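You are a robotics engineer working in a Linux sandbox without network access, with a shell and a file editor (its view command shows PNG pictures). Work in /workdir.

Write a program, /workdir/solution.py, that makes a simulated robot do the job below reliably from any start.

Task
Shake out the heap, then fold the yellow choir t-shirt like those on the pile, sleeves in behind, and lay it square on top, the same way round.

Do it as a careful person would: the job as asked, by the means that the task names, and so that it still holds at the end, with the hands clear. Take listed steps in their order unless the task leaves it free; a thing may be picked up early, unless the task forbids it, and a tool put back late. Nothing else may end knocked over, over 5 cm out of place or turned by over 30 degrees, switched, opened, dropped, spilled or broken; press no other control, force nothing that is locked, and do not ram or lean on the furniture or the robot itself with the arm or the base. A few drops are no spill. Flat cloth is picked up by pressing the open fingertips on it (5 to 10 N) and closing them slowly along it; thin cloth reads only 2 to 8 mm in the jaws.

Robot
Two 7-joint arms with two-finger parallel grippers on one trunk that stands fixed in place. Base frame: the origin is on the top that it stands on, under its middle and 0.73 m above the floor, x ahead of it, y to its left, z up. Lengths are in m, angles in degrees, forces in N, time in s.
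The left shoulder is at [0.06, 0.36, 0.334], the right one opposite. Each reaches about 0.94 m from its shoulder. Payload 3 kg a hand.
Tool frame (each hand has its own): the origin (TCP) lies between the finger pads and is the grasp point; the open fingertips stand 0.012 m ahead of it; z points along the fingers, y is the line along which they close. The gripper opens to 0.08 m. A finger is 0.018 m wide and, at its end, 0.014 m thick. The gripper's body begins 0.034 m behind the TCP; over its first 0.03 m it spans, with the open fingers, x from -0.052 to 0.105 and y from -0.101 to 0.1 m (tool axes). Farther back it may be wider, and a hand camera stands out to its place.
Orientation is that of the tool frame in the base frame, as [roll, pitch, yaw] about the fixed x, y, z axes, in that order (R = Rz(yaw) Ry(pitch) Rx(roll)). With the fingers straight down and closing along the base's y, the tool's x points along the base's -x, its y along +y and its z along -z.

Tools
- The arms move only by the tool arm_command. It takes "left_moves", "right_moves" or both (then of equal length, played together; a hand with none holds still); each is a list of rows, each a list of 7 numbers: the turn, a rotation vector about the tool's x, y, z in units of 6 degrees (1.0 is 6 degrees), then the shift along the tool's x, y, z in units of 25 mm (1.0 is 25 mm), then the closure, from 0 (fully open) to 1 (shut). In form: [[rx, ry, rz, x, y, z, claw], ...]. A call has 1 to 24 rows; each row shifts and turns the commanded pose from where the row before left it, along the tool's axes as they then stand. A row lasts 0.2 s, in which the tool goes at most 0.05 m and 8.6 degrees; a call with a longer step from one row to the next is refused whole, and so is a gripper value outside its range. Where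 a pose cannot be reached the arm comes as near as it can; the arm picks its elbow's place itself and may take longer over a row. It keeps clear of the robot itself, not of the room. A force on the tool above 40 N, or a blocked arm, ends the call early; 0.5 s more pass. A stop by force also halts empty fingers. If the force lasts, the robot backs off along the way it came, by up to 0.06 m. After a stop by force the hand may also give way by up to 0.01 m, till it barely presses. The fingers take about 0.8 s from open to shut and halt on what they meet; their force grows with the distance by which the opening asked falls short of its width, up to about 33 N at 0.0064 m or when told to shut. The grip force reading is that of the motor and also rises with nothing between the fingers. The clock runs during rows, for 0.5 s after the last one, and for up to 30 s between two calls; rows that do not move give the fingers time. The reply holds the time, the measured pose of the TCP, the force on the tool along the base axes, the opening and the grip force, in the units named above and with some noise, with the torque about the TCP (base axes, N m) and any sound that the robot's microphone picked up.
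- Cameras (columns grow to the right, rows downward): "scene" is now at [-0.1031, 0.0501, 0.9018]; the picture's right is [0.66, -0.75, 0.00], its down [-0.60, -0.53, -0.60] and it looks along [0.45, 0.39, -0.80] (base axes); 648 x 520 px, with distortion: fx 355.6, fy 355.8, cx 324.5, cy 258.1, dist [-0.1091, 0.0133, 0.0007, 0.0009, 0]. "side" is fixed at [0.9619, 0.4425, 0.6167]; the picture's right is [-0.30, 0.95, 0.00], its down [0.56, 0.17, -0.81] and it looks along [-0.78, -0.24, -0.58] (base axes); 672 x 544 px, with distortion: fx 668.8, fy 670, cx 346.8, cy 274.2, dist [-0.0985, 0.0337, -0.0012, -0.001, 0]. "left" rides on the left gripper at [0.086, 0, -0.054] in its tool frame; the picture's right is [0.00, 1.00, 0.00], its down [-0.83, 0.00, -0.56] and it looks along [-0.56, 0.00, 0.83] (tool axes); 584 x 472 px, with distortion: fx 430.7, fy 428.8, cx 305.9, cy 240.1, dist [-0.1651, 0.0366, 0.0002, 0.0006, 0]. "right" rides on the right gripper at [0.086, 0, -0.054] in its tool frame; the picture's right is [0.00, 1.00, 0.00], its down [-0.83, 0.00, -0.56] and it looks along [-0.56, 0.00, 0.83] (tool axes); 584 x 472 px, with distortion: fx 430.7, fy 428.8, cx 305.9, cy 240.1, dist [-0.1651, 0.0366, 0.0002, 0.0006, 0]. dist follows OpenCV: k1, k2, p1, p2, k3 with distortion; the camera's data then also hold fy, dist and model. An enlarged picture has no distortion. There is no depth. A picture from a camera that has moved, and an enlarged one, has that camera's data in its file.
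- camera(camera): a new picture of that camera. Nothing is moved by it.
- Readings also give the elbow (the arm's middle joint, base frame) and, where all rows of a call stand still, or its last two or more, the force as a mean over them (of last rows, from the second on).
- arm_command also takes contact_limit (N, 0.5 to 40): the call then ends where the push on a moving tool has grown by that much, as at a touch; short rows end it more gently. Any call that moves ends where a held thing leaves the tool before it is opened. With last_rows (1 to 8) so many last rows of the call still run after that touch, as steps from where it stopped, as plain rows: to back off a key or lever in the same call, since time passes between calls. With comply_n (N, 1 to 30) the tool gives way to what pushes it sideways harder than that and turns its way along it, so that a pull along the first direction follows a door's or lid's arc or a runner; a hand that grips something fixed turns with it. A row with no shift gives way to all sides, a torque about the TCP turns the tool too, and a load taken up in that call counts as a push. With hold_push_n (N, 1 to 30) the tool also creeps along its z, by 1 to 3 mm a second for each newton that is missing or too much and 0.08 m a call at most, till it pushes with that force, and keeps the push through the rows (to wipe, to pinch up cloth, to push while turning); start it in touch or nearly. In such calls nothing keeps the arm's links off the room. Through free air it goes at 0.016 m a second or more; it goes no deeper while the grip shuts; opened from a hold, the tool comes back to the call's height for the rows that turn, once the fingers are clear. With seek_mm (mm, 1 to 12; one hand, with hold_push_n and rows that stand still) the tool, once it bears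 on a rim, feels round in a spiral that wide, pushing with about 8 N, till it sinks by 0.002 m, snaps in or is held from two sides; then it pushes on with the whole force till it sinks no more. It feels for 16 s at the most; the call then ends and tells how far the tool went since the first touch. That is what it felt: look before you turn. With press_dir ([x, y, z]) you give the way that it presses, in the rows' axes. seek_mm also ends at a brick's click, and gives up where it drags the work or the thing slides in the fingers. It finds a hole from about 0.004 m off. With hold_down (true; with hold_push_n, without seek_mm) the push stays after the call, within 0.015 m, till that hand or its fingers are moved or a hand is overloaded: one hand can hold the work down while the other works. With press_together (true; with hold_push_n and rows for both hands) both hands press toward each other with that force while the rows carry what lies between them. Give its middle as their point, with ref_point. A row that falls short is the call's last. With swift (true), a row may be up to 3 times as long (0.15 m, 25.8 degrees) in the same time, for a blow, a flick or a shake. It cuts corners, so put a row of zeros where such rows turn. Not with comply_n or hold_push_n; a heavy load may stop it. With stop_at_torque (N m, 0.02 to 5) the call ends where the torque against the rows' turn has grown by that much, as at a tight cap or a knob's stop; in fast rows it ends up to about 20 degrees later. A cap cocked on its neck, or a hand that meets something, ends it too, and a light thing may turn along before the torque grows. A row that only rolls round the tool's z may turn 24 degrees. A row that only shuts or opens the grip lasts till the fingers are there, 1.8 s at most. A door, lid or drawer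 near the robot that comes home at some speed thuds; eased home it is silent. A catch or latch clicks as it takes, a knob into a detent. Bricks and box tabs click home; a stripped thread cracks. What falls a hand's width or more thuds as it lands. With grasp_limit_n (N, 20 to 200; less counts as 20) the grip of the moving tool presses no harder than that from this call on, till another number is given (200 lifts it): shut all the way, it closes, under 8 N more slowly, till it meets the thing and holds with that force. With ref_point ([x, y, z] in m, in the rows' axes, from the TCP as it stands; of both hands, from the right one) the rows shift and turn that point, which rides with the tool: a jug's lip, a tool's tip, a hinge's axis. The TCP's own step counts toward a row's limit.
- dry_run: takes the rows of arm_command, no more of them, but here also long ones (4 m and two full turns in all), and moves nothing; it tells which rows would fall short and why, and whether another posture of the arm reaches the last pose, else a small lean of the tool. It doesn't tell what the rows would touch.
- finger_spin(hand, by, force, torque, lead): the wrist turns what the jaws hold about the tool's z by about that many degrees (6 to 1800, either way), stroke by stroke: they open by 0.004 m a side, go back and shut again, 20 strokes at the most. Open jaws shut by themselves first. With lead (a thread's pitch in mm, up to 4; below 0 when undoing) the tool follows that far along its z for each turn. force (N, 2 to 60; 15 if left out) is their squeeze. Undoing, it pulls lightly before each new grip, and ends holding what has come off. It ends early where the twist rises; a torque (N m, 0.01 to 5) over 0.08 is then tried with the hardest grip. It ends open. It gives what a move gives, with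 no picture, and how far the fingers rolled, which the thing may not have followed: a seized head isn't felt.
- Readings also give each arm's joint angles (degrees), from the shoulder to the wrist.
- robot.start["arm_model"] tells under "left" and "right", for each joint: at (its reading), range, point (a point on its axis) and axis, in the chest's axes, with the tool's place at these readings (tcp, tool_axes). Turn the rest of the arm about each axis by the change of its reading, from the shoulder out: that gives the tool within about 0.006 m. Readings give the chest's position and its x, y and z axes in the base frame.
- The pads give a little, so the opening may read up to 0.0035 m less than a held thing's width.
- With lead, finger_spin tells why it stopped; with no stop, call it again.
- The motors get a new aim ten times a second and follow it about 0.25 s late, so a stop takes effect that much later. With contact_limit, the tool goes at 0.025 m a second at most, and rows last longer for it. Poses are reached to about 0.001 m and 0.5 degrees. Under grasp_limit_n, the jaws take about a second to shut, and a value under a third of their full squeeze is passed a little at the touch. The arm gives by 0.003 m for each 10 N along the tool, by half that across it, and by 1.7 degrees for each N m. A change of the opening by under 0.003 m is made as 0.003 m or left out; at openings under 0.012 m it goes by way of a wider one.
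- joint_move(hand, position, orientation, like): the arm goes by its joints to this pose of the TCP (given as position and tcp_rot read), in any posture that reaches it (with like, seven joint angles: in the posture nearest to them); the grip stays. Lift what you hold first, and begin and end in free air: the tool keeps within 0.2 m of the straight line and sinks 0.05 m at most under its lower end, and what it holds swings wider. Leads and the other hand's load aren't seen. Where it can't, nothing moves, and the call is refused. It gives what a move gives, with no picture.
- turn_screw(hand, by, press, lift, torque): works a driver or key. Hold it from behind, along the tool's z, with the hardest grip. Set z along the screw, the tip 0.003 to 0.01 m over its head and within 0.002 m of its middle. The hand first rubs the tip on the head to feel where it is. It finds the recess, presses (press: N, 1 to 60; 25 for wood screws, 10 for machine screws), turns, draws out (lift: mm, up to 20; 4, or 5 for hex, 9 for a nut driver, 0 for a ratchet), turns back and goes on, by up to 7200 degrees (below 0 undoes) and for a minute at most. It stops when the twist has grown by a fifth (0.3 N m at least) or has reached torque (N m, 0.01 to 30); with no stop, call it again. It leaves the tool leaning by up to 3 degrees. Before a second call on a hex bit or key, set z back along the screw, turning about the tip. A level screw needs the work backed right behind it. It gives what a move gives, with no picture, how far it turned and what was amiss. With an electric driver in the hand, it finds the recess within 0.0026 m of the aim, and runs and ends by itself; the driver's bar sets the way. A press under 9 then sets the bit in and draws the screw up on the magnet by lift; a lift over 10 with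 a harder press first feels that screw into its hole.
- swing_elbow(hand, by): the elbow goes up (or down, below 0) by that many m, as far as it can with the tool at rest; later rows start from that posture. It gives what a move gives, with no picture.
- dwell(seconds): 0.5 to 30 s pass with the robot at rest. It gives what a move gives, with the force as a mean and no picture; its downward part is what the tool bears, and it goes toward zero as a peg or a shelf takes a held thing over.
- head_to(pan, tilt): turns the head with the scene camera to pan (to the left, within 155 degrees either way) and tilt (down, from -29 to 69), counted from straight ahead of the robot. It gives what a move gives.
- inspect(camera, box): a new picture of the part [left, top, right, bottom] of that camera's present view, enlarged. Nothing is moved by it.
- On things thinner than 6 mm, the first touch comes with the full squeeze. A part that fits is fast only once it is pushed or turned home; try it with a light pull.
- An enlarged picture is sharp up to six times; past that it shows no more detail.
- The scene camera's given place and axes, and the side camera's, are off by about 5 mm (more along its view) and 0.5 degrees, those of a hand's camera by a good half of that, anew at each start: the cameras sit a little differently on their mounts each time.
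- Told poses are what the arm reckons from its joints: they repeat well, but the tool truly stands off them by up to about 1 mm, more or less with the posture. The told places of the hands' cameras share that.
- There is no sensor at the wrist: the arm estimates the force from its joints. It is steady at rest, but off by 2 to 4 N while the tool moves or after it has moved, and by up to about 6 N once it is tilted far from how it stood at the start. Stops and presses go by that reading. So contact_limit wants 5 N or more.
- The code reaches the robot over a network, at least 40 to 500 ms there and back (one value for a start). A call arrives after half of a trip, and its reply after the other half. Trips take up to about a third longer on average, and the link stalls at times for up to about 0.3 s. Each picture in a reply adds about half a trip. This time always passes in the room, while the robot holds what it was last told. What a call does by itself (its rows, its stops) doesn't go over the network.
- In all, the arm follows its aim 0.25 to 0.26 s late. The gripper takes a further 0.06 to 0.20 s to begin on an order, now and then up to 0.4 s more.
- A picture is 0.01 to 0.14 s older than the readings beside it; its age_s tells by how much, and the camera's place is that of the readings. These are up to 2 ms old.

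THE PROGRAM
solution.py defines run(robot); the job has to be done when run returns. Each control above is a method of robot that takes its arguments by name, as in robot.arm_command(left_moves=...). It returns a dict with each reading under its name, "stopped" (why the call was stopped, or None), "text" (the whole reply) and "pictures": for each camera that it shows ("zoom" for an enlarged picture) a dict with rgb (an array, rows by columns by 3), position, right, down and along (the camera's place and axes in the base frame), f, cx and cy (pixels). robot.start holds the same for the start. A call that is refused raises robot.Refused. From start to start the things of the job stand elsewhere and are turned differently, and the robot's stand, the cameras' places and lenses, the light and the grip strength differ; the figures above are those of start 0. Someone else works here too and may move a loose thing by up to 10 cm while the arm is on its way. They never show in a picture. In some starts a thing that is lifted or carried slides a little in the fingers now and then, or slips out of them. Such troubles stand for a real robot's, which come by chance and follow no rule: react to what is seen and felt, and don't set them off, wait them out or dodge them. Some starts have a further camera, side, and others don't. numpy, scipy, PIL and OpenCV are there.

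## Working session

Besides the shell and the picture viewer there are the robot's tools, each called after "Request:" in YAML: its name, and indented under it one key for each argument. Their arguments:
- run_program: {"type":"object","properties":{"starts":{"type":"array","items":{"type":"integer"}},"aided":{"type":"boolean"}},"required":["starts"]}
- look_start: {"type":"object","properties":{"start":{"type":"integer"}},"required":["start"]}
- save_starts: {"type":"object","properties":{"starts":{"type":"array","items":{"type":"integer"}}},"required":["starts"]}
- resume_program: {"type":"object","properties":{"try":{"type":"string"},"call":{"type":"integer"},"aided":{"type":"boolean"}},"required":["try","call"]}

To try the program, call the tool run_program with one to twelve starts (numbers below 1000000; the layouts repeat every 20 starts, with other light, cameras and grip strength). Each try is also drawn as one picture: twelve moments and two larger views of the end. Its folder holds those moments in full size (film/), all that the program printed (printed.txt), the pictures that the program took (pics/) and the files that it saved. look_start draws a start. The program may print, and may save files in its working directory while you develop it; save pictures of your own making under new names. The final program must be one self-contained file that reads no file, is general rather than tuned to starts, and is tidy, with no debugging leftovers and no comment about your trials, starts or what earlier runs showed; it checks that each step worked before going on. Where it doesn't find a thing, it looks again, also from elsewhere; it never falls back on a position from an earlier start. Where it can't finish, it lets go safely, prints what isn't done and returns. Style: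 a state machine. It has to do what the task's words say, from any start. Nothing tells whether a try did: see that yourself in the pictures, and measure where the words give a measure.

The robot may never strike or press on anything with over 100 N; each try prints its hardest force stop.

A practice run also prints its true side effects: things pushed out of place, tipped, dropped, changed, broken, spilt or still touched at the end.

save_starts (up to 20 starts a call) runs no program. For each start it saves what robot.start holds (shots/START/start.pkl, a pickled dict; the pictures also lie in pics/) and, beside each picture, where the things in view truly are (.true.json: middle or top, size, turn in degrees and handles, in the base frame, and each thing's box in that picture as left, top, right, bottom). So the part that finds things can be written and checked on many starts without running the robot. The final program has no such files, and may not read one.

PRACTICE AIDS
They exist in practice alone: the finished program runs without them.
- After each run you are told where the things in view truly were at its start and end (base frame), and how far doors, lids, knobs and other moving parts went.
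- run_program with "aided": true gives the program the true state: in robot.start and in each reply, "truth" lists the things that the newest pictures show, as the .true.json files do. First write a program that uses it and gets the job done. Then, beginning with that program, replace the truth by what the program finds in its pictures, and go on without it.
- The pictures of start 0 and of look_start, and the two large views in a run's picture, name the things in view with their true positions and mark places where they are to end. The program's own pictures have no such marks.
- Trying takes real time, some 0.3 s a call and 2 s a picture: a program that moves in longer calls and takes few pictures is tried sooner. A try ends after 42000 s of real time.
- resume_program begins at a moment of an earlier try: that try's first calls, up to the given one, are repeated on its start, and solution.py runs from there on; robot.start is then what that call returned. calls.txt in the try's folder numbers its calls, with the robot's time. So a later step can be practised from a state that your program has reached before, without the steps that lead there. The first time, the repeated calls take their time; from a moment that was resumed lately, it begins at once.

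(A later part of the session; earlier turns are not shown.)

```bash
cd /workdir; ls; ls dev; wc -l dev/sol.py; sed -n 1,330p dev/sol.py
```

```text
dev
pics
runs
shots
solution.py
start0
build.sh
cloth.py
collide.py
draw.py
e1.py
e2.py
e3.py
e4.py
e5.py
e6.py
e7.py
elb.py
extra.py
free.py
heaps
jit.py
kbot.py
keval.py
kin.py
kintest.py
lays.py
lg.py
lg.sh
lib0.py
lib1.py
m_scene0.png
m_scene1.png
m_side0.png
m_side1.png
matplotlib_free.py
mock.py
mock0.py
mrun.py
offs.py
rec.py
render.py
replay.py
res.py
sheet.py
snaps.py
sol.py
sol_017.py
sopt.py
spr.py
st.py
survey2.py
tips.py
tops.py
tops2.py
v.png
v2.png
vis.py
wrap.py
1068 dev/sol.py
"""Shake out a heaped t-shirt, fold it like those on the pile and lay it square on top.

The lowest point of a hanging shirt is one of its corners. The hands pass the shirt from corner to
corner and shake it until they hold a shoulder and a hem corner, and lay it out flat, print up. They
fold the lower half under the upper one, take it up along one side fold, so that this side hangs
behind, and lay it on the pile in an S, which puts the other side behind too.

Places on a shirt are (u, v): u across from its middle line, v along it from the top of the collar.
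"""

from contextlib import suppress
from typing import NamedTuple

import cv2
import numpy as np
from scipy.ndimage import binary_fill_holes
from scipy.spatial.transform import Rotation

LEFT, RIGHT = HANDS = ("left", "right")
SHOULDER_OF = {LEFT: np.array([0.06, 0.36]), RIGHT: np.array([0.06, -0.36])}
YAW_MIDDLE = {LEFT: -90.0, RIGHT: 90.0}
REST_TWIST = {LEFT: -15.0, RIGHT: -25.0}  # an upper arm twists the other way as it swings inward
UPPER_ARM, FOREARM = 0.3266, 0.3928
FINGERS_DOWN = Rotation.from_euler("y", 180, degrees=True)
FULL_GAP = 0.08
LAYER = 0.0019  # gap of the jaws for each pinched layer
TOUCH_Z = 0.017  # the open fingertips are about to touch flat cloth
HOVER_Z = 0.11
TIME_LIMIT = 900.0

CELL = 0.002
WORK_HEAD = (0, 56)
WORK_BOX = [225, 195, 540, 447]
WORK_AREA = ((0.06, -0.58), (0.62, 0.20))
WHOLE_TABLE = ((0.0, -0.60), (0.64, 0.88))

PILE_TOP = 0.048
PILE_HALF = np.array([0.0945, 0.1145])
HEM_V = 0.443
FOLD_V = 0.232
SIDE_U = 0.157
FOLD_U = 0.085
SHOULDER_HOLD = np.array([0.128, 0.053])
HEM_HOLD = np.array([0.147, 0.431])


class Trouble(Exception):
    """A step did not work out."""


class Overload(Trouble):
    """A move was stopped."""


# ---------------------------------------------------------------- geometry


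def norm(vector):
    return np.linalg.norm(vector, axis=-1)


def unit(vector):
    return np.asarray(vector, float) / max(norm(vector), 1e-9)


def heading(vector):
    return float(np.degrees(np.arctan2(vector[1], vector[0])))


def wrapped(angle, middle=0.0, period=360.0):
    return (angle - middle + period / 2) % period - period / 2 + middle


class Frame:
    """A place and direction on the table; `along` runs from a shirt's collar to its hem."""

    def __init__(self, origin, angle):
        self.origin = np.array(origin[:2], float)
        self.angle = wrapped(float(angle))
        self.along = np.array([np.cos(np.radians(angle)), np.sin(np.radians(angle))])
        self.across = np.array([-self.along[1], self.along[0]])
        self.axes = np.array([self.across, self.along])

    def at(self, places):
        return self.origin + np.asarray(places) @ self.axes

    def local(self, points):
        return (np.asarray(points)[..., :2] - self.origin) @ self.axes.T


class Outline:
    """A symmetric shape, given by its half: points on its rim with their normals, and within it."""

    def __init__(self, half, firm_width=1.0):
        half = np.array(half)
        self.ring = np.vstack([half, half[-2::-1] * [-1, 1]])
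        rim, normals = [], []
        for start, end in zip(self.ring, self.ring[1:]):
            count = max(1, round(norm(end - start) / 0.01))
            rim += [start + (end - start) * (k + 0.5) / count for k in range(count)]
            normals += [unit(end - start)[::-1] * [1, -1]] * count
        firm = np.abs(np.array(rim)[:, 0]) < firm_width
        self.rim, self.normals = np.array(rim)[firm], np.array(normals)[firm]
        self.middle = (self.ring.min(0) + self.ring.max(0)) / 2
        grid = self.middle + np.mgrid[-12:13, -12:13].reshape(2, -1).T * 0.025
        self.inside = grid[self.depth(grid) > 0]

    def depth(self, places):
        """How far the places lie within the shape."""
        ring = self.ring.astype(np.float32)
        return np.array([cv2.pointPolygonTest(ring, tuple(map(float, p)), True) for p in places])


COLLAR = [(0, 0.016), (0.03, 0.011), (0.051, 0)]
SLEEVE = [(0.247, 0.11), (0.203, 0.194), (0.160, 0.178)]
SHIRT = Outline([*COLLAR, (0.135, 0.045), *SLEEVE, (SIDE_U, HEM_V), (0, HEM_V)])
HALVED = Outline([*COLLAR, (0.092, 0.022), (0.155, 0.045), (0.155, FOLD_V), (0, FOLD_V)], 0.11)
FOLDED = Outline([(0, -0.103), (0.03, -0.105), (0.05, -0.112), (0.065, -0.095), (0.089, -0.084),
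                  (0.089, 0.1), (0.08, 0.109), (0, 0.109)])


# ---------------------------------------------------------------- seeing


def project(picture, points):
    """Columns and rows at which a picture shows the points; -1 where it cannot."""
    offset = np.float32(points - np.asarray(picture["position"]))
    x, y, depth = (offset @ np.float32(picture[axis]) for axis in ("right", "down", "along"))
    x, y = x / np.maximum(depth, 0.01), y / np.maximum(depth, 0.01)
    r2 = x * x + y * y
    if picture.get("dist") is not None:
        k1, k2, p1, p2, k3 = picture["dist"]
        radial = 1 + r2 * (k1 + r2 * (k2 + r2 * k3))
        x, y = (x * radial + 2 * p1 * x * y + p2 * (r2 + 2 * x * x),
                y * radial + 2 * p2 * x * y + p1 * (r2 + 2 * y * y))
    columns = picture["f"] * x + picture["cx"]
    rows = picture.get("fy", picture["f"]) * y + picture["cy"]
    return [np.float32(np.where((depth > 0.01) & (r2 < 2.2), v, -1)) for v in (columns, rows)]


def classify(picture, points):
    """Which of the points look like yellow cloth and green table, and how red they are."""
    image = cv2.GaussianBlur(picture["rgb"].astype(np.float32), (0, 0), 0.8)
    r, g, b = cv2.split(cv2.remap(image, *project(picture, points), cv2.INTER_LINEAR))
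    warm = (g - b) / (r + g + b + 2)
    yellow = (warm > 0.18) & (r > 0.95 * g) & (g > 0.66 * r) & (r > 20)
    green = (g > 1.08 * r + 1) & (g > 1.08 * b) & (g > 12)
    return yellow, green, (r + 12) / (g + 12) * (r > 60)


def morph(mask, operation, size):
    kernel = cv2.getStructuringElement(cv2.MORPH_ELLIPSE, (size, size))
    return cv2.morphologyEx(mask.astype(np.uint8), operation, kernel) > 0


def pieces(mask, least):
    """The connected parts of a mask with at least that area, largest first."""
    _, labels, stats, _ = cv2.connectedComponentsWithStats(mask.astype(np.uint8))
    areas = stats[1:, cv2.CC_STAT_AREA] * CELL ** 2
    return [labels == k + 1 for k in np.argsort(-areas) if areas[k] >= least]


class View:
    """A picture laid onto a level plane: where it shows cloth, bare table and red print."""

    def __init__(self, picture, area, height=0.003, shift=(0.0, 0.0)):
        self.corner, self.height, self.shift = np.array(area[0]), height, shift
        size = np.round((area[1] - self.corner) / CELL).astype(int) + 1
        self.points = self.corner + CELL * np.moveaxis(np.indices(size), 0, -1)
        cloth, self.bare, redness = classify(
            picture, np.dstack([self.points - shift, np.full(size, height)]))
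        cloth = morph(cloth, cv2.MORPH_OPEN, 3)
        self.cloth = binary_fill_holes(morph(cloth, cv2.MORPH_CLOSE, 7)) & ~self.bare
        usual = np.percentile(redness[cloth], 70) if cloth.any() else np.inf
        self.red = (redness > 1.13 * usual) & morph(self.cloth, cv2.MORPH_ERODE, 7)

    def forget(self, part):
        self.cloth, self.bare, self.red = (m & ~part for m in (self.cloth, self.bare, self.red))

    def leave_out(self, pile, margin):
        self.forget((np.abs(pile.local(self.points)) < PILE_HALF + margin).all(-1))

    def keep_largest(self):
        """Keeps the largest piece of cloth alone and tells whether there is one."""
        found = pieces(self.cloth, 0.002)
        self.cloth = found[0] if found else np.zeros_like(self.cloth)
        self.red &= self.cloth
        return bool(found)

    @property
    def area(self):
        return self.cloth.sum() * CELL ** 2

    @property
    def sign(self):
        return np.float32(self.cloth) - np.float32(self.bare)

    def read(self, layer, points):
        index = np.round((np.asarray(points) - self.corner) / CELL).astype(int)
        return layer[tuple(np.moveaxis(index.clip(0, np.array(layer.shape) - 1), -1, 0))]

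    def edge(self, point, outward, span=0.03):
        """Where the cloth ends on the line through a point; the point itself if it does not."""
        line = point + np.outer(np.arange(-span, span, CELL / 2), outward)
        on = np.flatnonzero(self.read(self.cloth, line))
        return line[on[-1]] if len(on) and on[-1] < len(line) - 1 else point

    def tip(self, outward, near=None, radius=0.05):
        """The cloth's outermost point in a direction, and the way from there into the cloth."""
        cloth = self.points[self.cloth]
        among = cloth if near is None else cloth[norm(cloth - near) < radius]
        if len(among) < 20:
            raise Trouble("there is no corner to take")
        reach = among @ outward
        tip = among[reach > reach.max() - 0.003].mean(0)
        tip = among[np.argmin(norm(among - tip))]
        return tip, unit(cloth[norm(cloth - tip) < 0.05].mean(0) - tip)

    def match(self, outline, frame, band=0.009):
        """For each point of the rim: 1 where the cloth ends there, about 0 where it does not."""
        inner, outer = (self.read(self.sign, frame.at(outline.rim + side * band * outline.normals))
                        for side in (-1, 1))
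        return (inner - outer) / 2

    def fit(self, outline, middle, angle, turn, slide):
        """The frame in which an outline best covers the cloth and follows its edges."""
        pad = int((slide + 0.42) / CELL)
        sign = np.pad(self.sign, pad)
        cover = np.pad(np.float32(self.cloth), pad).ravel()
        strides = np.array([sign.shape[1], 1])

        def index(offsets):
            return np.round(offsets / CELL).astype(np.int32) @ strides

        def search(field, band, middle, angles, shifts, thin):
            rim, normals = outline.rim[::thin] - outline.middle, outline.normals[::thin]
            starts = index(middle + shifts - self.corner + pad * CELL)[:, None]
            best = []
            for angle in angles:
                axes = Frame((0, 0), angle).axes
                inner, outer = (field.take(starts + index((rim + side * band * normals) @ axes),
                                           mode="clip").sum(1) for side in (-1, 1))
                covered = cover.take(starts + index((outline.inside - outline.middle) @ axes),
                                     mode="clip").sum(1)
                score = (inner - outer) * 0.005 * thin + covered * 0.005
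                best.append((score.max(), angle, middle + shifts[score.argmax()]))
            return best

        def grid(step, count):
            return np.mgrid[-count:count + 1, -count:count + 1].reshape(2, -1).T * step

        coarse, medium, fine = (cv2.GaussianBlur(sign, (0, 0), s).ravel() for s in (3, 2, 1.2))
        rough = search(coarse, 0.014, np.asarray(middle), angle + np.arange(-turn, turn + 1, 5),
                       grid(0.012, round(slide / 0.012)), 2)
        polished = []
        for _, angle, middle in sorted(rough, key=lambda entry: -entry[0])[:8]:
            for field, band, turns, step in ((medium, 0.008, 1.5, 0.004), (fine, 0.005, 0.5, 0.002)):
                score, angle, middle = max(
                    search(field, band, middle, angle + turns * np.arange(-2, 3), grid(step, 2), 1),
                    key=lambda entry: entry[0])
            polished.append((score, angle, middle))
        _, angle, middle = max(polished, key=lambda entry: entry[0])
        return Frame(Frame(middle, angle).at(-outline.middle), angle)

    def offset_to(self, close_up, span):
        """The shift that lays this view onto a close-up, and the share in which they then agree."""
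        steps = round(span / CELL)
        size = np.array(close_up.cloth.shape) + 2 * steps
        around = close_up.corner + CELL * (np.moveaxis(np.indices(size), 0, -1) - steps)
        wide, near = self.read(self.sign, around), close_up.sign
        agree = cv2.matchTemplate(wide, near, cv2.TM_CCORR)
        known = cv2.matchTemplate(np.abs(wide), np.abs(near), cv2.TM_CCORR)
        if known[steps, steps] < 0.2 * near.size:
            return np.zeros(2), 1.0
        share = 0.5 + 0.5 * agree / np.maximum(known, 1)
        shifts = CELL * (steps - np.moveaxis(np.indices(share.shape), 0, -1))
        best = np.unravel_index(np.argmax(share - 0.8 * norm(shifts)), share.shape)
        return shifts[best], float(share[best])


def find_pile(view, middle, angle, turn, slide):
    """The pile's frame, from its middle, and the share of its rim that is seen there."""
    view.bare = ~view.cloth
    pile = view.fit(FOLDED, middle, angle, turn, slide)
    return pile, float(view.match(FOLDED, pile).mean())


def print_place(view, frame, half):
    """Where the red print lies within a box about the frame's origin, or None."""
    red = frame.local(view.points[view.red])
    red = red[(np.abs(red) < half).all(1)]
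    return red.mean(0) if len(red) >= 15 else None


# ---------------------------------------------------------------- moving


class Pace(NamedTuple):
    step: float
    turn: float


SLOW, STEADY, BRISK, SWIFT = Pace(0.026, 6), Pace(0.046, 8), Pace(0.075, 14), Pace(0.11, 22)


class Spot(NamedTuple):
    """A hand's pose: `lean` is the way and angle by which its wrist leans from upright."""
    point: np.ndarray
    yaw: float
    lean: np.ndarray
    gap: float


def to(place=None, z=None, **changes):
    """The changes that make a hand's next Spot."""
    if place is not None:
        changes["point"] = np.array([place[0], place[1], z], float)
    if "lean" in changes:
        changes["lean"] = np.array(changes["lean"], float)
    return changes


def bow(hand, point):
    """The lean that keeps the wrist clear of its own shoulder, and adds reach far from it."""
    out = point[:2] - SHOULDER_OF[hand]
    stretch = np.hypot(norm(out), 1.1 * max(point[2] - 0.1, 0))
    near = np.interp(norm(out), [0.12, 0.19, 0.31], [45, 30, 0])
    return unit(out) * (near - np.interp(stretch, [0.76, 0.95], [0, 40]))
```

```bash
cd /workdir; sed -n 330,720p dev/sol.py
```

```text
def levelled(hand, place, yaw, lean=(0.0, 0.0)):
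    """The lean with which both fingertips meet the table together."""
    closing = Frame((0, 0), yaw).across
    return lean - closing * ((lean + bow(hand, np.r_[place, 0])) @ closing)


def rotations(hand, spots):
    leans = np.array([s.lean + bow(hand, s.point) for s in spots])
    tilts = Rotation.from_rotvec(np.radians(leans) @ [[0, 1, 0], [-1, 0, 0]])
    return tilts * Rotation.from_euler("z", [[s.yaw] for s in spots], degrees=True) * FINGERS_DOWN


def posture(hand, spot, twist):
    """Joint angles that about reach a spot, with the elbow over the arm."""
    out = spot.point[:2] - SHOULDER_OF[hand]
    lean = np.radians((spot.lean + bow(hand, spot.point)) @ unit(out))
    wrist = (norm(out) + 0.21 * np.sin(lean) - 0.088 * np.cos(lean),
             spot.point[2] + 0.21 * np.cos(lean) + 0.088 * np.sin(lean) - 0.334)
    span = min(norm(wrist), 0.71)
    at_shoulder, at_wrist = (np.degrees(np.arccos((span ** 2 + a ** 2 - b ** 2) / (2 * a * span)))
                             for a, b in ((UPPER_ARM, FOREARM), (FOREARM, UPPER_ARM)))
    shoulder, elbow = 75.4 - heading(wrist) - at_shoulder, 26.8 + at_shoulder + at_wrist
    side = 1 if hand == RIGHT else -1
    return [side * heading(out) - twist, shoulder, twist, elbow, 0.0,
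            180 - shoulder - elbow - np.degrees(lean), side * (heading(out) - spot.yaw)]


def rows_through(hand, spots):
    """The rows of arm_command that lead from the first spot through the others."""
    turned = rotations(hand, spots)
    back = turned[:-1].inv()
    shifts = back.apply(np.diff([s.point for s in spots], axis=0))
    claws = np.clip([1 - s.gap / FULL_GAP for s in spots[1:]], 0, 1)
    return np.c_[np.degrees((back * turned[1:]).as_rotvec()) / 6, shifts / 0.025, claws]


def between(start, goal, count):
    return [Spot(*(a + (b - a) * k / count for a, b in zip(start, goal))) for k in range(count + 1)]


class Arms:
    """Both arms, moved through Spots; raises Trouble where they stop, fall short or lose cloth."""

    def __init__(self, robot):
        self.robot = robot
        self.reading = robot.start
        self.spot = {hand: self.measured(hand, self.gap(hand)) for hand in HANDS}
        self.holding = {hand for hand in HANDS if 0.4 * LAYER < self.gap(hand) < 0.015}
        for hand in self.holding:
            self.spot[hand] = self.spot[hand]._replace(gap=0.0)

    def gap(self, hand):
        return self.reading[f"{hand}_finger_gap"]

    def point(self, hand):
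        return self.spot[hand].point

    def measured(self, hand, gap):
        point = np.array(self.reading[f"{hand}_position"], float)
        turned = Rotation.from_euler("xyz", self.reading[f"{hand}_tcp_rot"], degrees=True)
        up = turned.apply([0, 0, -1])
        lean = unit(up[:2]) * np.degrees(np.arccos(np.clip(up[2], -1, 1)))
        upright = Rotation.from_rotvec(np.radians([lean[1], -lean[0], 0])) * turned
        yaw = wrapped(heading(upright.apply([-1, 0, 0])), YAW_MIDDLE[hand])
        return Spot(point, yaw, lean - bow(hand, point), gap)

    def play(self, paths, **options):
        """Plays one row for each spot of the paths, which are equally long."""
        for first in range(0, len(next(iter(paths.values()))), 24):
            part = {hand: path[first:first + 24] for hand, path in paths.items()}
            moves = {f"{hand}_moves": rows_through(hand, [self.spot[hand], *path]).tolist()
                     for hand, path in part.items()}
            self.reading = self.robot.arm_command(**moves, **options)
            stopped = self.reading["stopped"]
            for hand, path in part.items():
                self.spot[hand] = self.measured(hand, path[-1].gap)
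            lost = {hand for hand in self.holding if self.gap(hand) < 0.4 * LAYER}
            self.holding -= lost
            if lost:
                raise Trouble("the shirt slipped out of the fingers")
            if stopped and "contact_limit" not in options:
                raise Overload(stopped)
            if not stopped and any(norm(self.point(hand) - path[-1].point) > 0.02
                                   for hand, path in part.items()):
                raise Trouble("an arm fell short")

    def move(self, pace=STEADY, left=(), right=(), **options):
        """Leads the hands through their waypoints, which they reach in step."""
        ways = {hand: list(way) for hand, way in zip(HANDS, (left, right)) if way}
        paths = {hand: [self.spot[hand]] for hand in ways}
        for k in range(max(map(len, ways.values()))):
            goals = {hand: paths[hand][-1]._replace(**(way[k] if k < len(way) else {}))
                     for hand, way in ways.items()}
            count = 1
            while True:
                legs = {hand: between(paths[hand][-1], goals[hand], count) for hand in ways}
                rows = np.vstack([rows_through(hand, leg) for hand, leg in legs.items()])
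                excess = max(norm(rows[:, :3]).max() * 6 / pace.turn,
                             norm(rows[:, 3:6]).max() * 0.025 / pace.step)
                if excess <= 1:
                    break
                count = max(count + 1, int(count * excess))
            for hand, leg in legs.items():
                paths[hand] += leg[1:]
        if pace.step > STEADY.step:
            options["swift"] = True
        self.play({hand: path[1:] for hand, path in paths.items()}, **options)

    def jiggle(self, gaps, **options):
        """Sets each hand's gaps row by row; a slight rocking keeps the rows at their pace."""
        paths = {}
        for hand, steps in gaps.items():
            spot = self.spot[hand]
            rock = np.r_[Frame((0, 0), spot.yaw).along, 0] * 0.0012
            paths[hand] = [spot._replace(point=spot.point + rock * ((k + 1) % 2), gap=gap)
                           for k, gap in enumerate(steps)]
        self.play(paths, **options)

    def shake(self, times):
        dips = [0.09, 0.09, 0, 0] * times
        self.play({hand: [self.spot[hand]._replace(point=self.point(hand) - [0, 0, dip])
                          for dip in dips] for hand in self.holding}, swift=True)

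    def let_go(self, hands, gap=0.035):
        self.holding -= set(hands)
        self.jiggle({hand: [max(gap, self.spot[hand].gap)] * 2 for hand in hands})

    def transfer(self, hand, changes, twist=0.0):
        """Takes an empty hand somewhere by its joints, which keeps its elbow off the furniture."""
        goal = self.spot[hand]._replace(**changes)
        try:
            self.reading = self.robot.joint_move(
                hand=hand, position=goal.point.tolist(), like=posture(hand, goal, twist),
                orientation=rotations(hand, [goal])[0].as_euler("xyz", degrees=True).tolist())
            self.spot[hand] = self.measured(hand, goal.gap)
        except self.robot.Refused:
            pass
        if norm(self.point(hand) - goal.point) > 0.01:
            self.move(**{hand: [changes]})

    def untwist(self, hand, twist):
        if abs(self.reading[f"{hand}_joint angles"][2] - twist) > 22:
            self.transfer(hand, {}, twist)

    def park(self, hands=HANDS):
        """Takes empty hands up and out of the way."""
        rest = {LEFT: to((0.44, 0.27), 0.28, yaw=-90, lean=(0, 0)),
                RIGHT: to((0.42, -0.55), 0.25, yaw=90, lean=(0, 0))}
        hands = [hand for hand in hands if norm(self.point(hand) - rest[hand]["point"]) > 0.02]
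        low = {hand: [to(self.point(hand), 0.17, lean=(0, 0))] for hand in hands
               if self.point(hand)[2] < 0.145}
        if low:
            self.move(BRISK, **low)
        for hand in hands:
            self.transfer(hand, rest[hand], REST_TWIST[hand])


# ---------------------------------------------------------------- the job


class Pinch(NamedTuple):
    """Where and how to pinch; `inward` is the way to move on after a miss."""
    place: np.ndarray
    yaw: float
    inward: np.ndarray
    gap: float = 0.034
    layers: int = 1
    lean: tuple = (0.0, 0.0)
    twist: float = 0.0
    corner: bool = False


def closing_along(direction, near):
    return wrapped(heading(direction) - 90, near, 180)


def corner_pinch(hand, tip, inward):
    """Near the shoulder the wrist has to lean outward, so the fingers close across that way."""
    out = tip - SHOULDER_OF[hand]
    twist = min(0.55 * heading(out), 28) if hand == RIGHT else 0.0
    if norm(out) < 0.29:
        return Pinch(tip + 0.013 * inward, heading(out), inward, twist=twist, corner=True)
    return Pinch(tip + 0.009 * inward, closing_along(inward, 0.75 * YAW_MIDDLE[hand]), inward,
                 twist=twist, corner=True)


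class Job:
    """The state machine: each state is a method that returns the next one, or None at the end."""

    def __init__(self, robot):
        self.robot = robot
        self.arms = Arms(robot)
        self.head = None
        self.errors = []  # of the scene camera on the table, as the hands' cameras saw them
        self.shift = np.zeros(2)
        self.view = None
        self.pile = None
        self.table_edge = None
        self.shirt = None
        self.holds = {}  # (u, v) of each hand's hold
        self.print_up = False
        self.sleeves_behind = False  # no sleeve can have come to lie on the print
        self.relays = 0
        self.done = False

    def run(self):
        state, deadline = self.survey, self.arms.reading["time_s"] + TIME_LIMIT
        troubles = 0
        while state and self.arms.reading["time_s"] < deadline and troubles < 25:
            try:
                state = self.step(state)
            except (Trouble, self.robot.Refused) as trouble:
                print(f"{state.__name__}: {trouble}")
                state, troubles = self.recover, troubles + 1
        if not self.done:
            self.give_up()

    def step(self, state):
        return state()

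    # ---- looking

    def picture(self, camera):
        return self.robot.camera(camera=camera)["pictures"][camera]

    def turn_head(self, pan, tilt):
        if self.head != (pan, tilt):
            self.robot.head_to(pan=pan, tilt=tilt)
            self.head = (pan, tilt)

    def look(self, height=0.003):
        """Views the work area; tells whether the shirt is in it."""
        self.turn_head(*WORK_HEAD)
        picture = self.robot.inspect(camera="scene", box=WORK_BOX)["pictures"]["zoom"]
        self.view = View(picture, WORK_AREA, height, self.shift)
        columns = self.view.bare.any(0)
        ends = self.view.points[-1 - self.view.bare[::-1].argmax(0), 0, 0][columns]
        if len(ends) > 100:
            self.table_edge = float(np.percentile(ends, 80))
        self.view.bare |= (self.view.points[..., 0] > self.table_edge - 0.006) & ~self.view.cloth
        self.view.leave_out(self.pile, (0.018, 0.04))
        return self.view.keep_largest()

    def search_views(self):
        """Pictures of the whole table from ever other places."""
        for pan, place in ((40, (0.42, 0.62)), (40, (0.52, 0.0)), (0, (0.44, 0.3)), (-40, None)):
            if place:
                self.arms.transfer(LEFT, to(place, 0.33, yaw=-45, lean=(0, 0)))
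            self.turn_head(pan, 54)
            yield self.picture("scene")

    def close_up(self, hand, place, half, height=0.003):
        return View(self.picture(hand), (place - half, place + half), height)

    def look_at_pile(self, height):
        """Views the pile from above with the left hand's camera."""
        over = self.pile.origin + (0.04, -0.05)
        self.arms.transfer(LEFT, to(over, 0.30, yaw=-90, lean=(0, -28)))
        return self.close_up(LEFT, self.pile.origin, 0.26, height)

    def flat_frame(self):
        """Where the shirt is laid out: between the robot, the pile and the table's edge."""
        corners = self.pile.at(PILE_HALF * [(-1, -1), (-1, 1)])
        top = min(0.03, corners[:, 1].min() - 0.045)
        return Frame((self.table_edge - 0.212 - 0.17 * top, top), -80)

    def on_table(self, place, inward):
        """The place, moved inward until it is clear of the table's edge."""
        over = place[0] - (self.table_edge - 0.018)
        return place + inward * max(over, 0) / max(-inward[0], 0.5)

    # ---- pinching

    def pinch(self, **pinches):
        """Takes up flat cloth with one hand or both; a hand that misses tries again wider."""
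        arms = self.arms
        arms.move(SWIFT, **{hand: [to(p.place, max(arms.point(hand)[2], HOVER_Z) * 0.3 + 0.7 * HOVER_Z,
                                      yaw=p.yaw, lean=p.lean, gap=p.gap), to(p.place, HOVER_Z)]
                            for hand, p in pinches.items()})
        for hand, p in pinches.items():
            arms.untwist(hand, p.twist)
        pinches = self.aimed(pinches)
        for _ in range(3):
            with suppress(Overload):
                self.press_and_close(pinches)
                arms.holding |= {hand for hand, p in pinches.items()
                                 if arms.gap(hand) > (p.layers - 0.6) * LAYER}
            pinches = {hand: p._replace(place=p.place + 0.006 * p.inward,
                                        gap=min(p.gap + 0.014, 0.07))
                       for hand, p in pinches.items() if hand not in arms.holding}
            if not pinches:
                return
            arms.move(**{hand: [to(arms.point(hand), 0.03), to(p.place, 0.04, gap=p.gap)]
                         for hand, p in pinches.items()})
        raise Trouble("the fingers found no hold")

    def aimed(self, pinches):
        """The pinches, checked by what the hands' cameras see; those at a corner are corrected."""
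        aimed = {}
        for hand, p in pinches.items():
            close_up = self.close_up(hand, p.place, 0.064, self.view.height)
            close_up.forget(close_up.points[..., 0] > self.table_edge - 0.008)
            free = p.corner and p.place[0] < self.table_edge - 0.03
            shift, agreement = self.view.offset_to(close_up, 0.034 if free else 0.004)
            if agreement < 0.75:
                raise Trouble("the shirt is no longer where it was seen")
            if free:
                self.errors.append(self.view.shift + shift)
                self.shift = np.median(self.errors, 0)
            aimed[hand] = p._replace(place=p.place + shift * free)
        return aimed

    def press_and_close(self, pinches):
        ways = {}
        for hand, p in pinches.items():
            lean = levelled(hand, p.place, p.yaw, p.lean)
            tilt = norm(lean + bow(hand, np.r_[p.place, 0]))
            z = TOUCH_Z + 0.007 * np.sin(np.radians(tilt)) + 0.001 * (p.layers - 1)
            ways[hand] = [to(p.place, 0.036, gap=p.gap, lean=lean), to(p.place, z + 0.004),
                          to(p.place, z)]
        self.arms.move(**ways)
        rows = int(np.ceil(max(p.gap for p in pinches.values()) / 0.009))
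        shares = np.r_[1, 1, np.linspace(1, 0, rows + 1), 0, 0]
        self.arms.jiggle({hand: p.gap * shares for hand, p in pinches.items()}, hold_push_n=7)

    # ---- states

    def survey(self):
        """Finds the pile and which way round it lies."""
        for picture in self.first_views():
            view = View(picture, WHOLE_TABLE, PILE_TOP - 0.006)
            fits = [find_pile(view, view.points[piece].mean(0), 0, 180, 0.06)
                    for piece in pieces(view.cloth, 0.015)[:2]]
            pile, seen = max(fits, key=lambda fit: fit[1], default=(None, 0))
            notes = print_place(view, pile, PILE_HALF) if seen > 0.55 else None
            if notes is not None:
                self.pile = pile if notes[1] > 0 else Frame(pile.origin, pile.angle + 180)
                self.view = View(picture, WHOLE_TABLE, 0.03)
                self.view.leave_out(self.pile, (0.025, 0.025))
                return self.take_heap if self.view.keep_largest() else self.search
        print("Not done: no pile of folded shirts was found.")
        return None

    def first_views(self):
        if "scene" in self.robot.start["pictures"]:
            yield self.robot.start["pictures"]["scene"]
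        self.arms.park([RIGHT, LEFT])
        yield from self.search_views()

    def search(self):
        """Looks all over the table for the shirt; where there is none, it lies on the pile."""
        self.arms.park()
        for picture in self.search_views():
            self.view = View(picture, WHOLE_TABLE, 0.02)
            self.view.leave_out(self.pile, (0.025, 0.025))
            if self.view.keep_largest():
                return self.take_heap
        return self.check

    def take_heap(self):
        """The left hand takes the heap by its top, or a flat heap by what it feels."""
        arms = self.arms
        place = self.view.points[self.view.cloth].mean(0)
        arms.park([RIGHT])
        self.turn_head(*WORK_HEAD)
        for _ in range(3):
            yaw = wrapped(heading(place - SHOULDER_OF[LEFT]) - 60)
            arms.move(SWIFT, left=[to(place, 0.21, yaw=yaw, gap=0.056,
                                      lean=25 * Frame((0, 0), yaw).along)])
            view = self.close_up(LEFT, place, 0.24, 0.03)
            view.leave_out(self.pile, (0.025, 0.025))
            if not view.keep_largest():
                return self.search
            depth = cv2.distanceTransform(view.cloth.astype(np.uint8), cv2.DIST_L2, 3)
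            place, earlier = view.points[np.unravel_index(depth.argmax(), depth.shape)], place
            if norm(place - earlier) < 0.06:
                break
        arms.move(BRISK, left=[to(place, 0.12, lean=levelled(LEFT, place, yaw))])
        for z in (0.056, TOUCH_Z) if view.area < 0.04 else (TOUCH_Z,):
            if self.grab(place, z):
                arms.move(BRISK, left=[to(place, 0.36)])
                return self.hang
        raise Trouble("the heap was missed")

    def grab(self, place, z):
        """Sinks the open left hand to a height, or till it meets something, and shuts it."""
        arms = self.arms
        arms.move(left=[to(place, max(z, 0.056), gap=0.056)])
        if z < 0.056:
            arms.move(left=[to(place, z - 0.005)], contact_limit=8)
```

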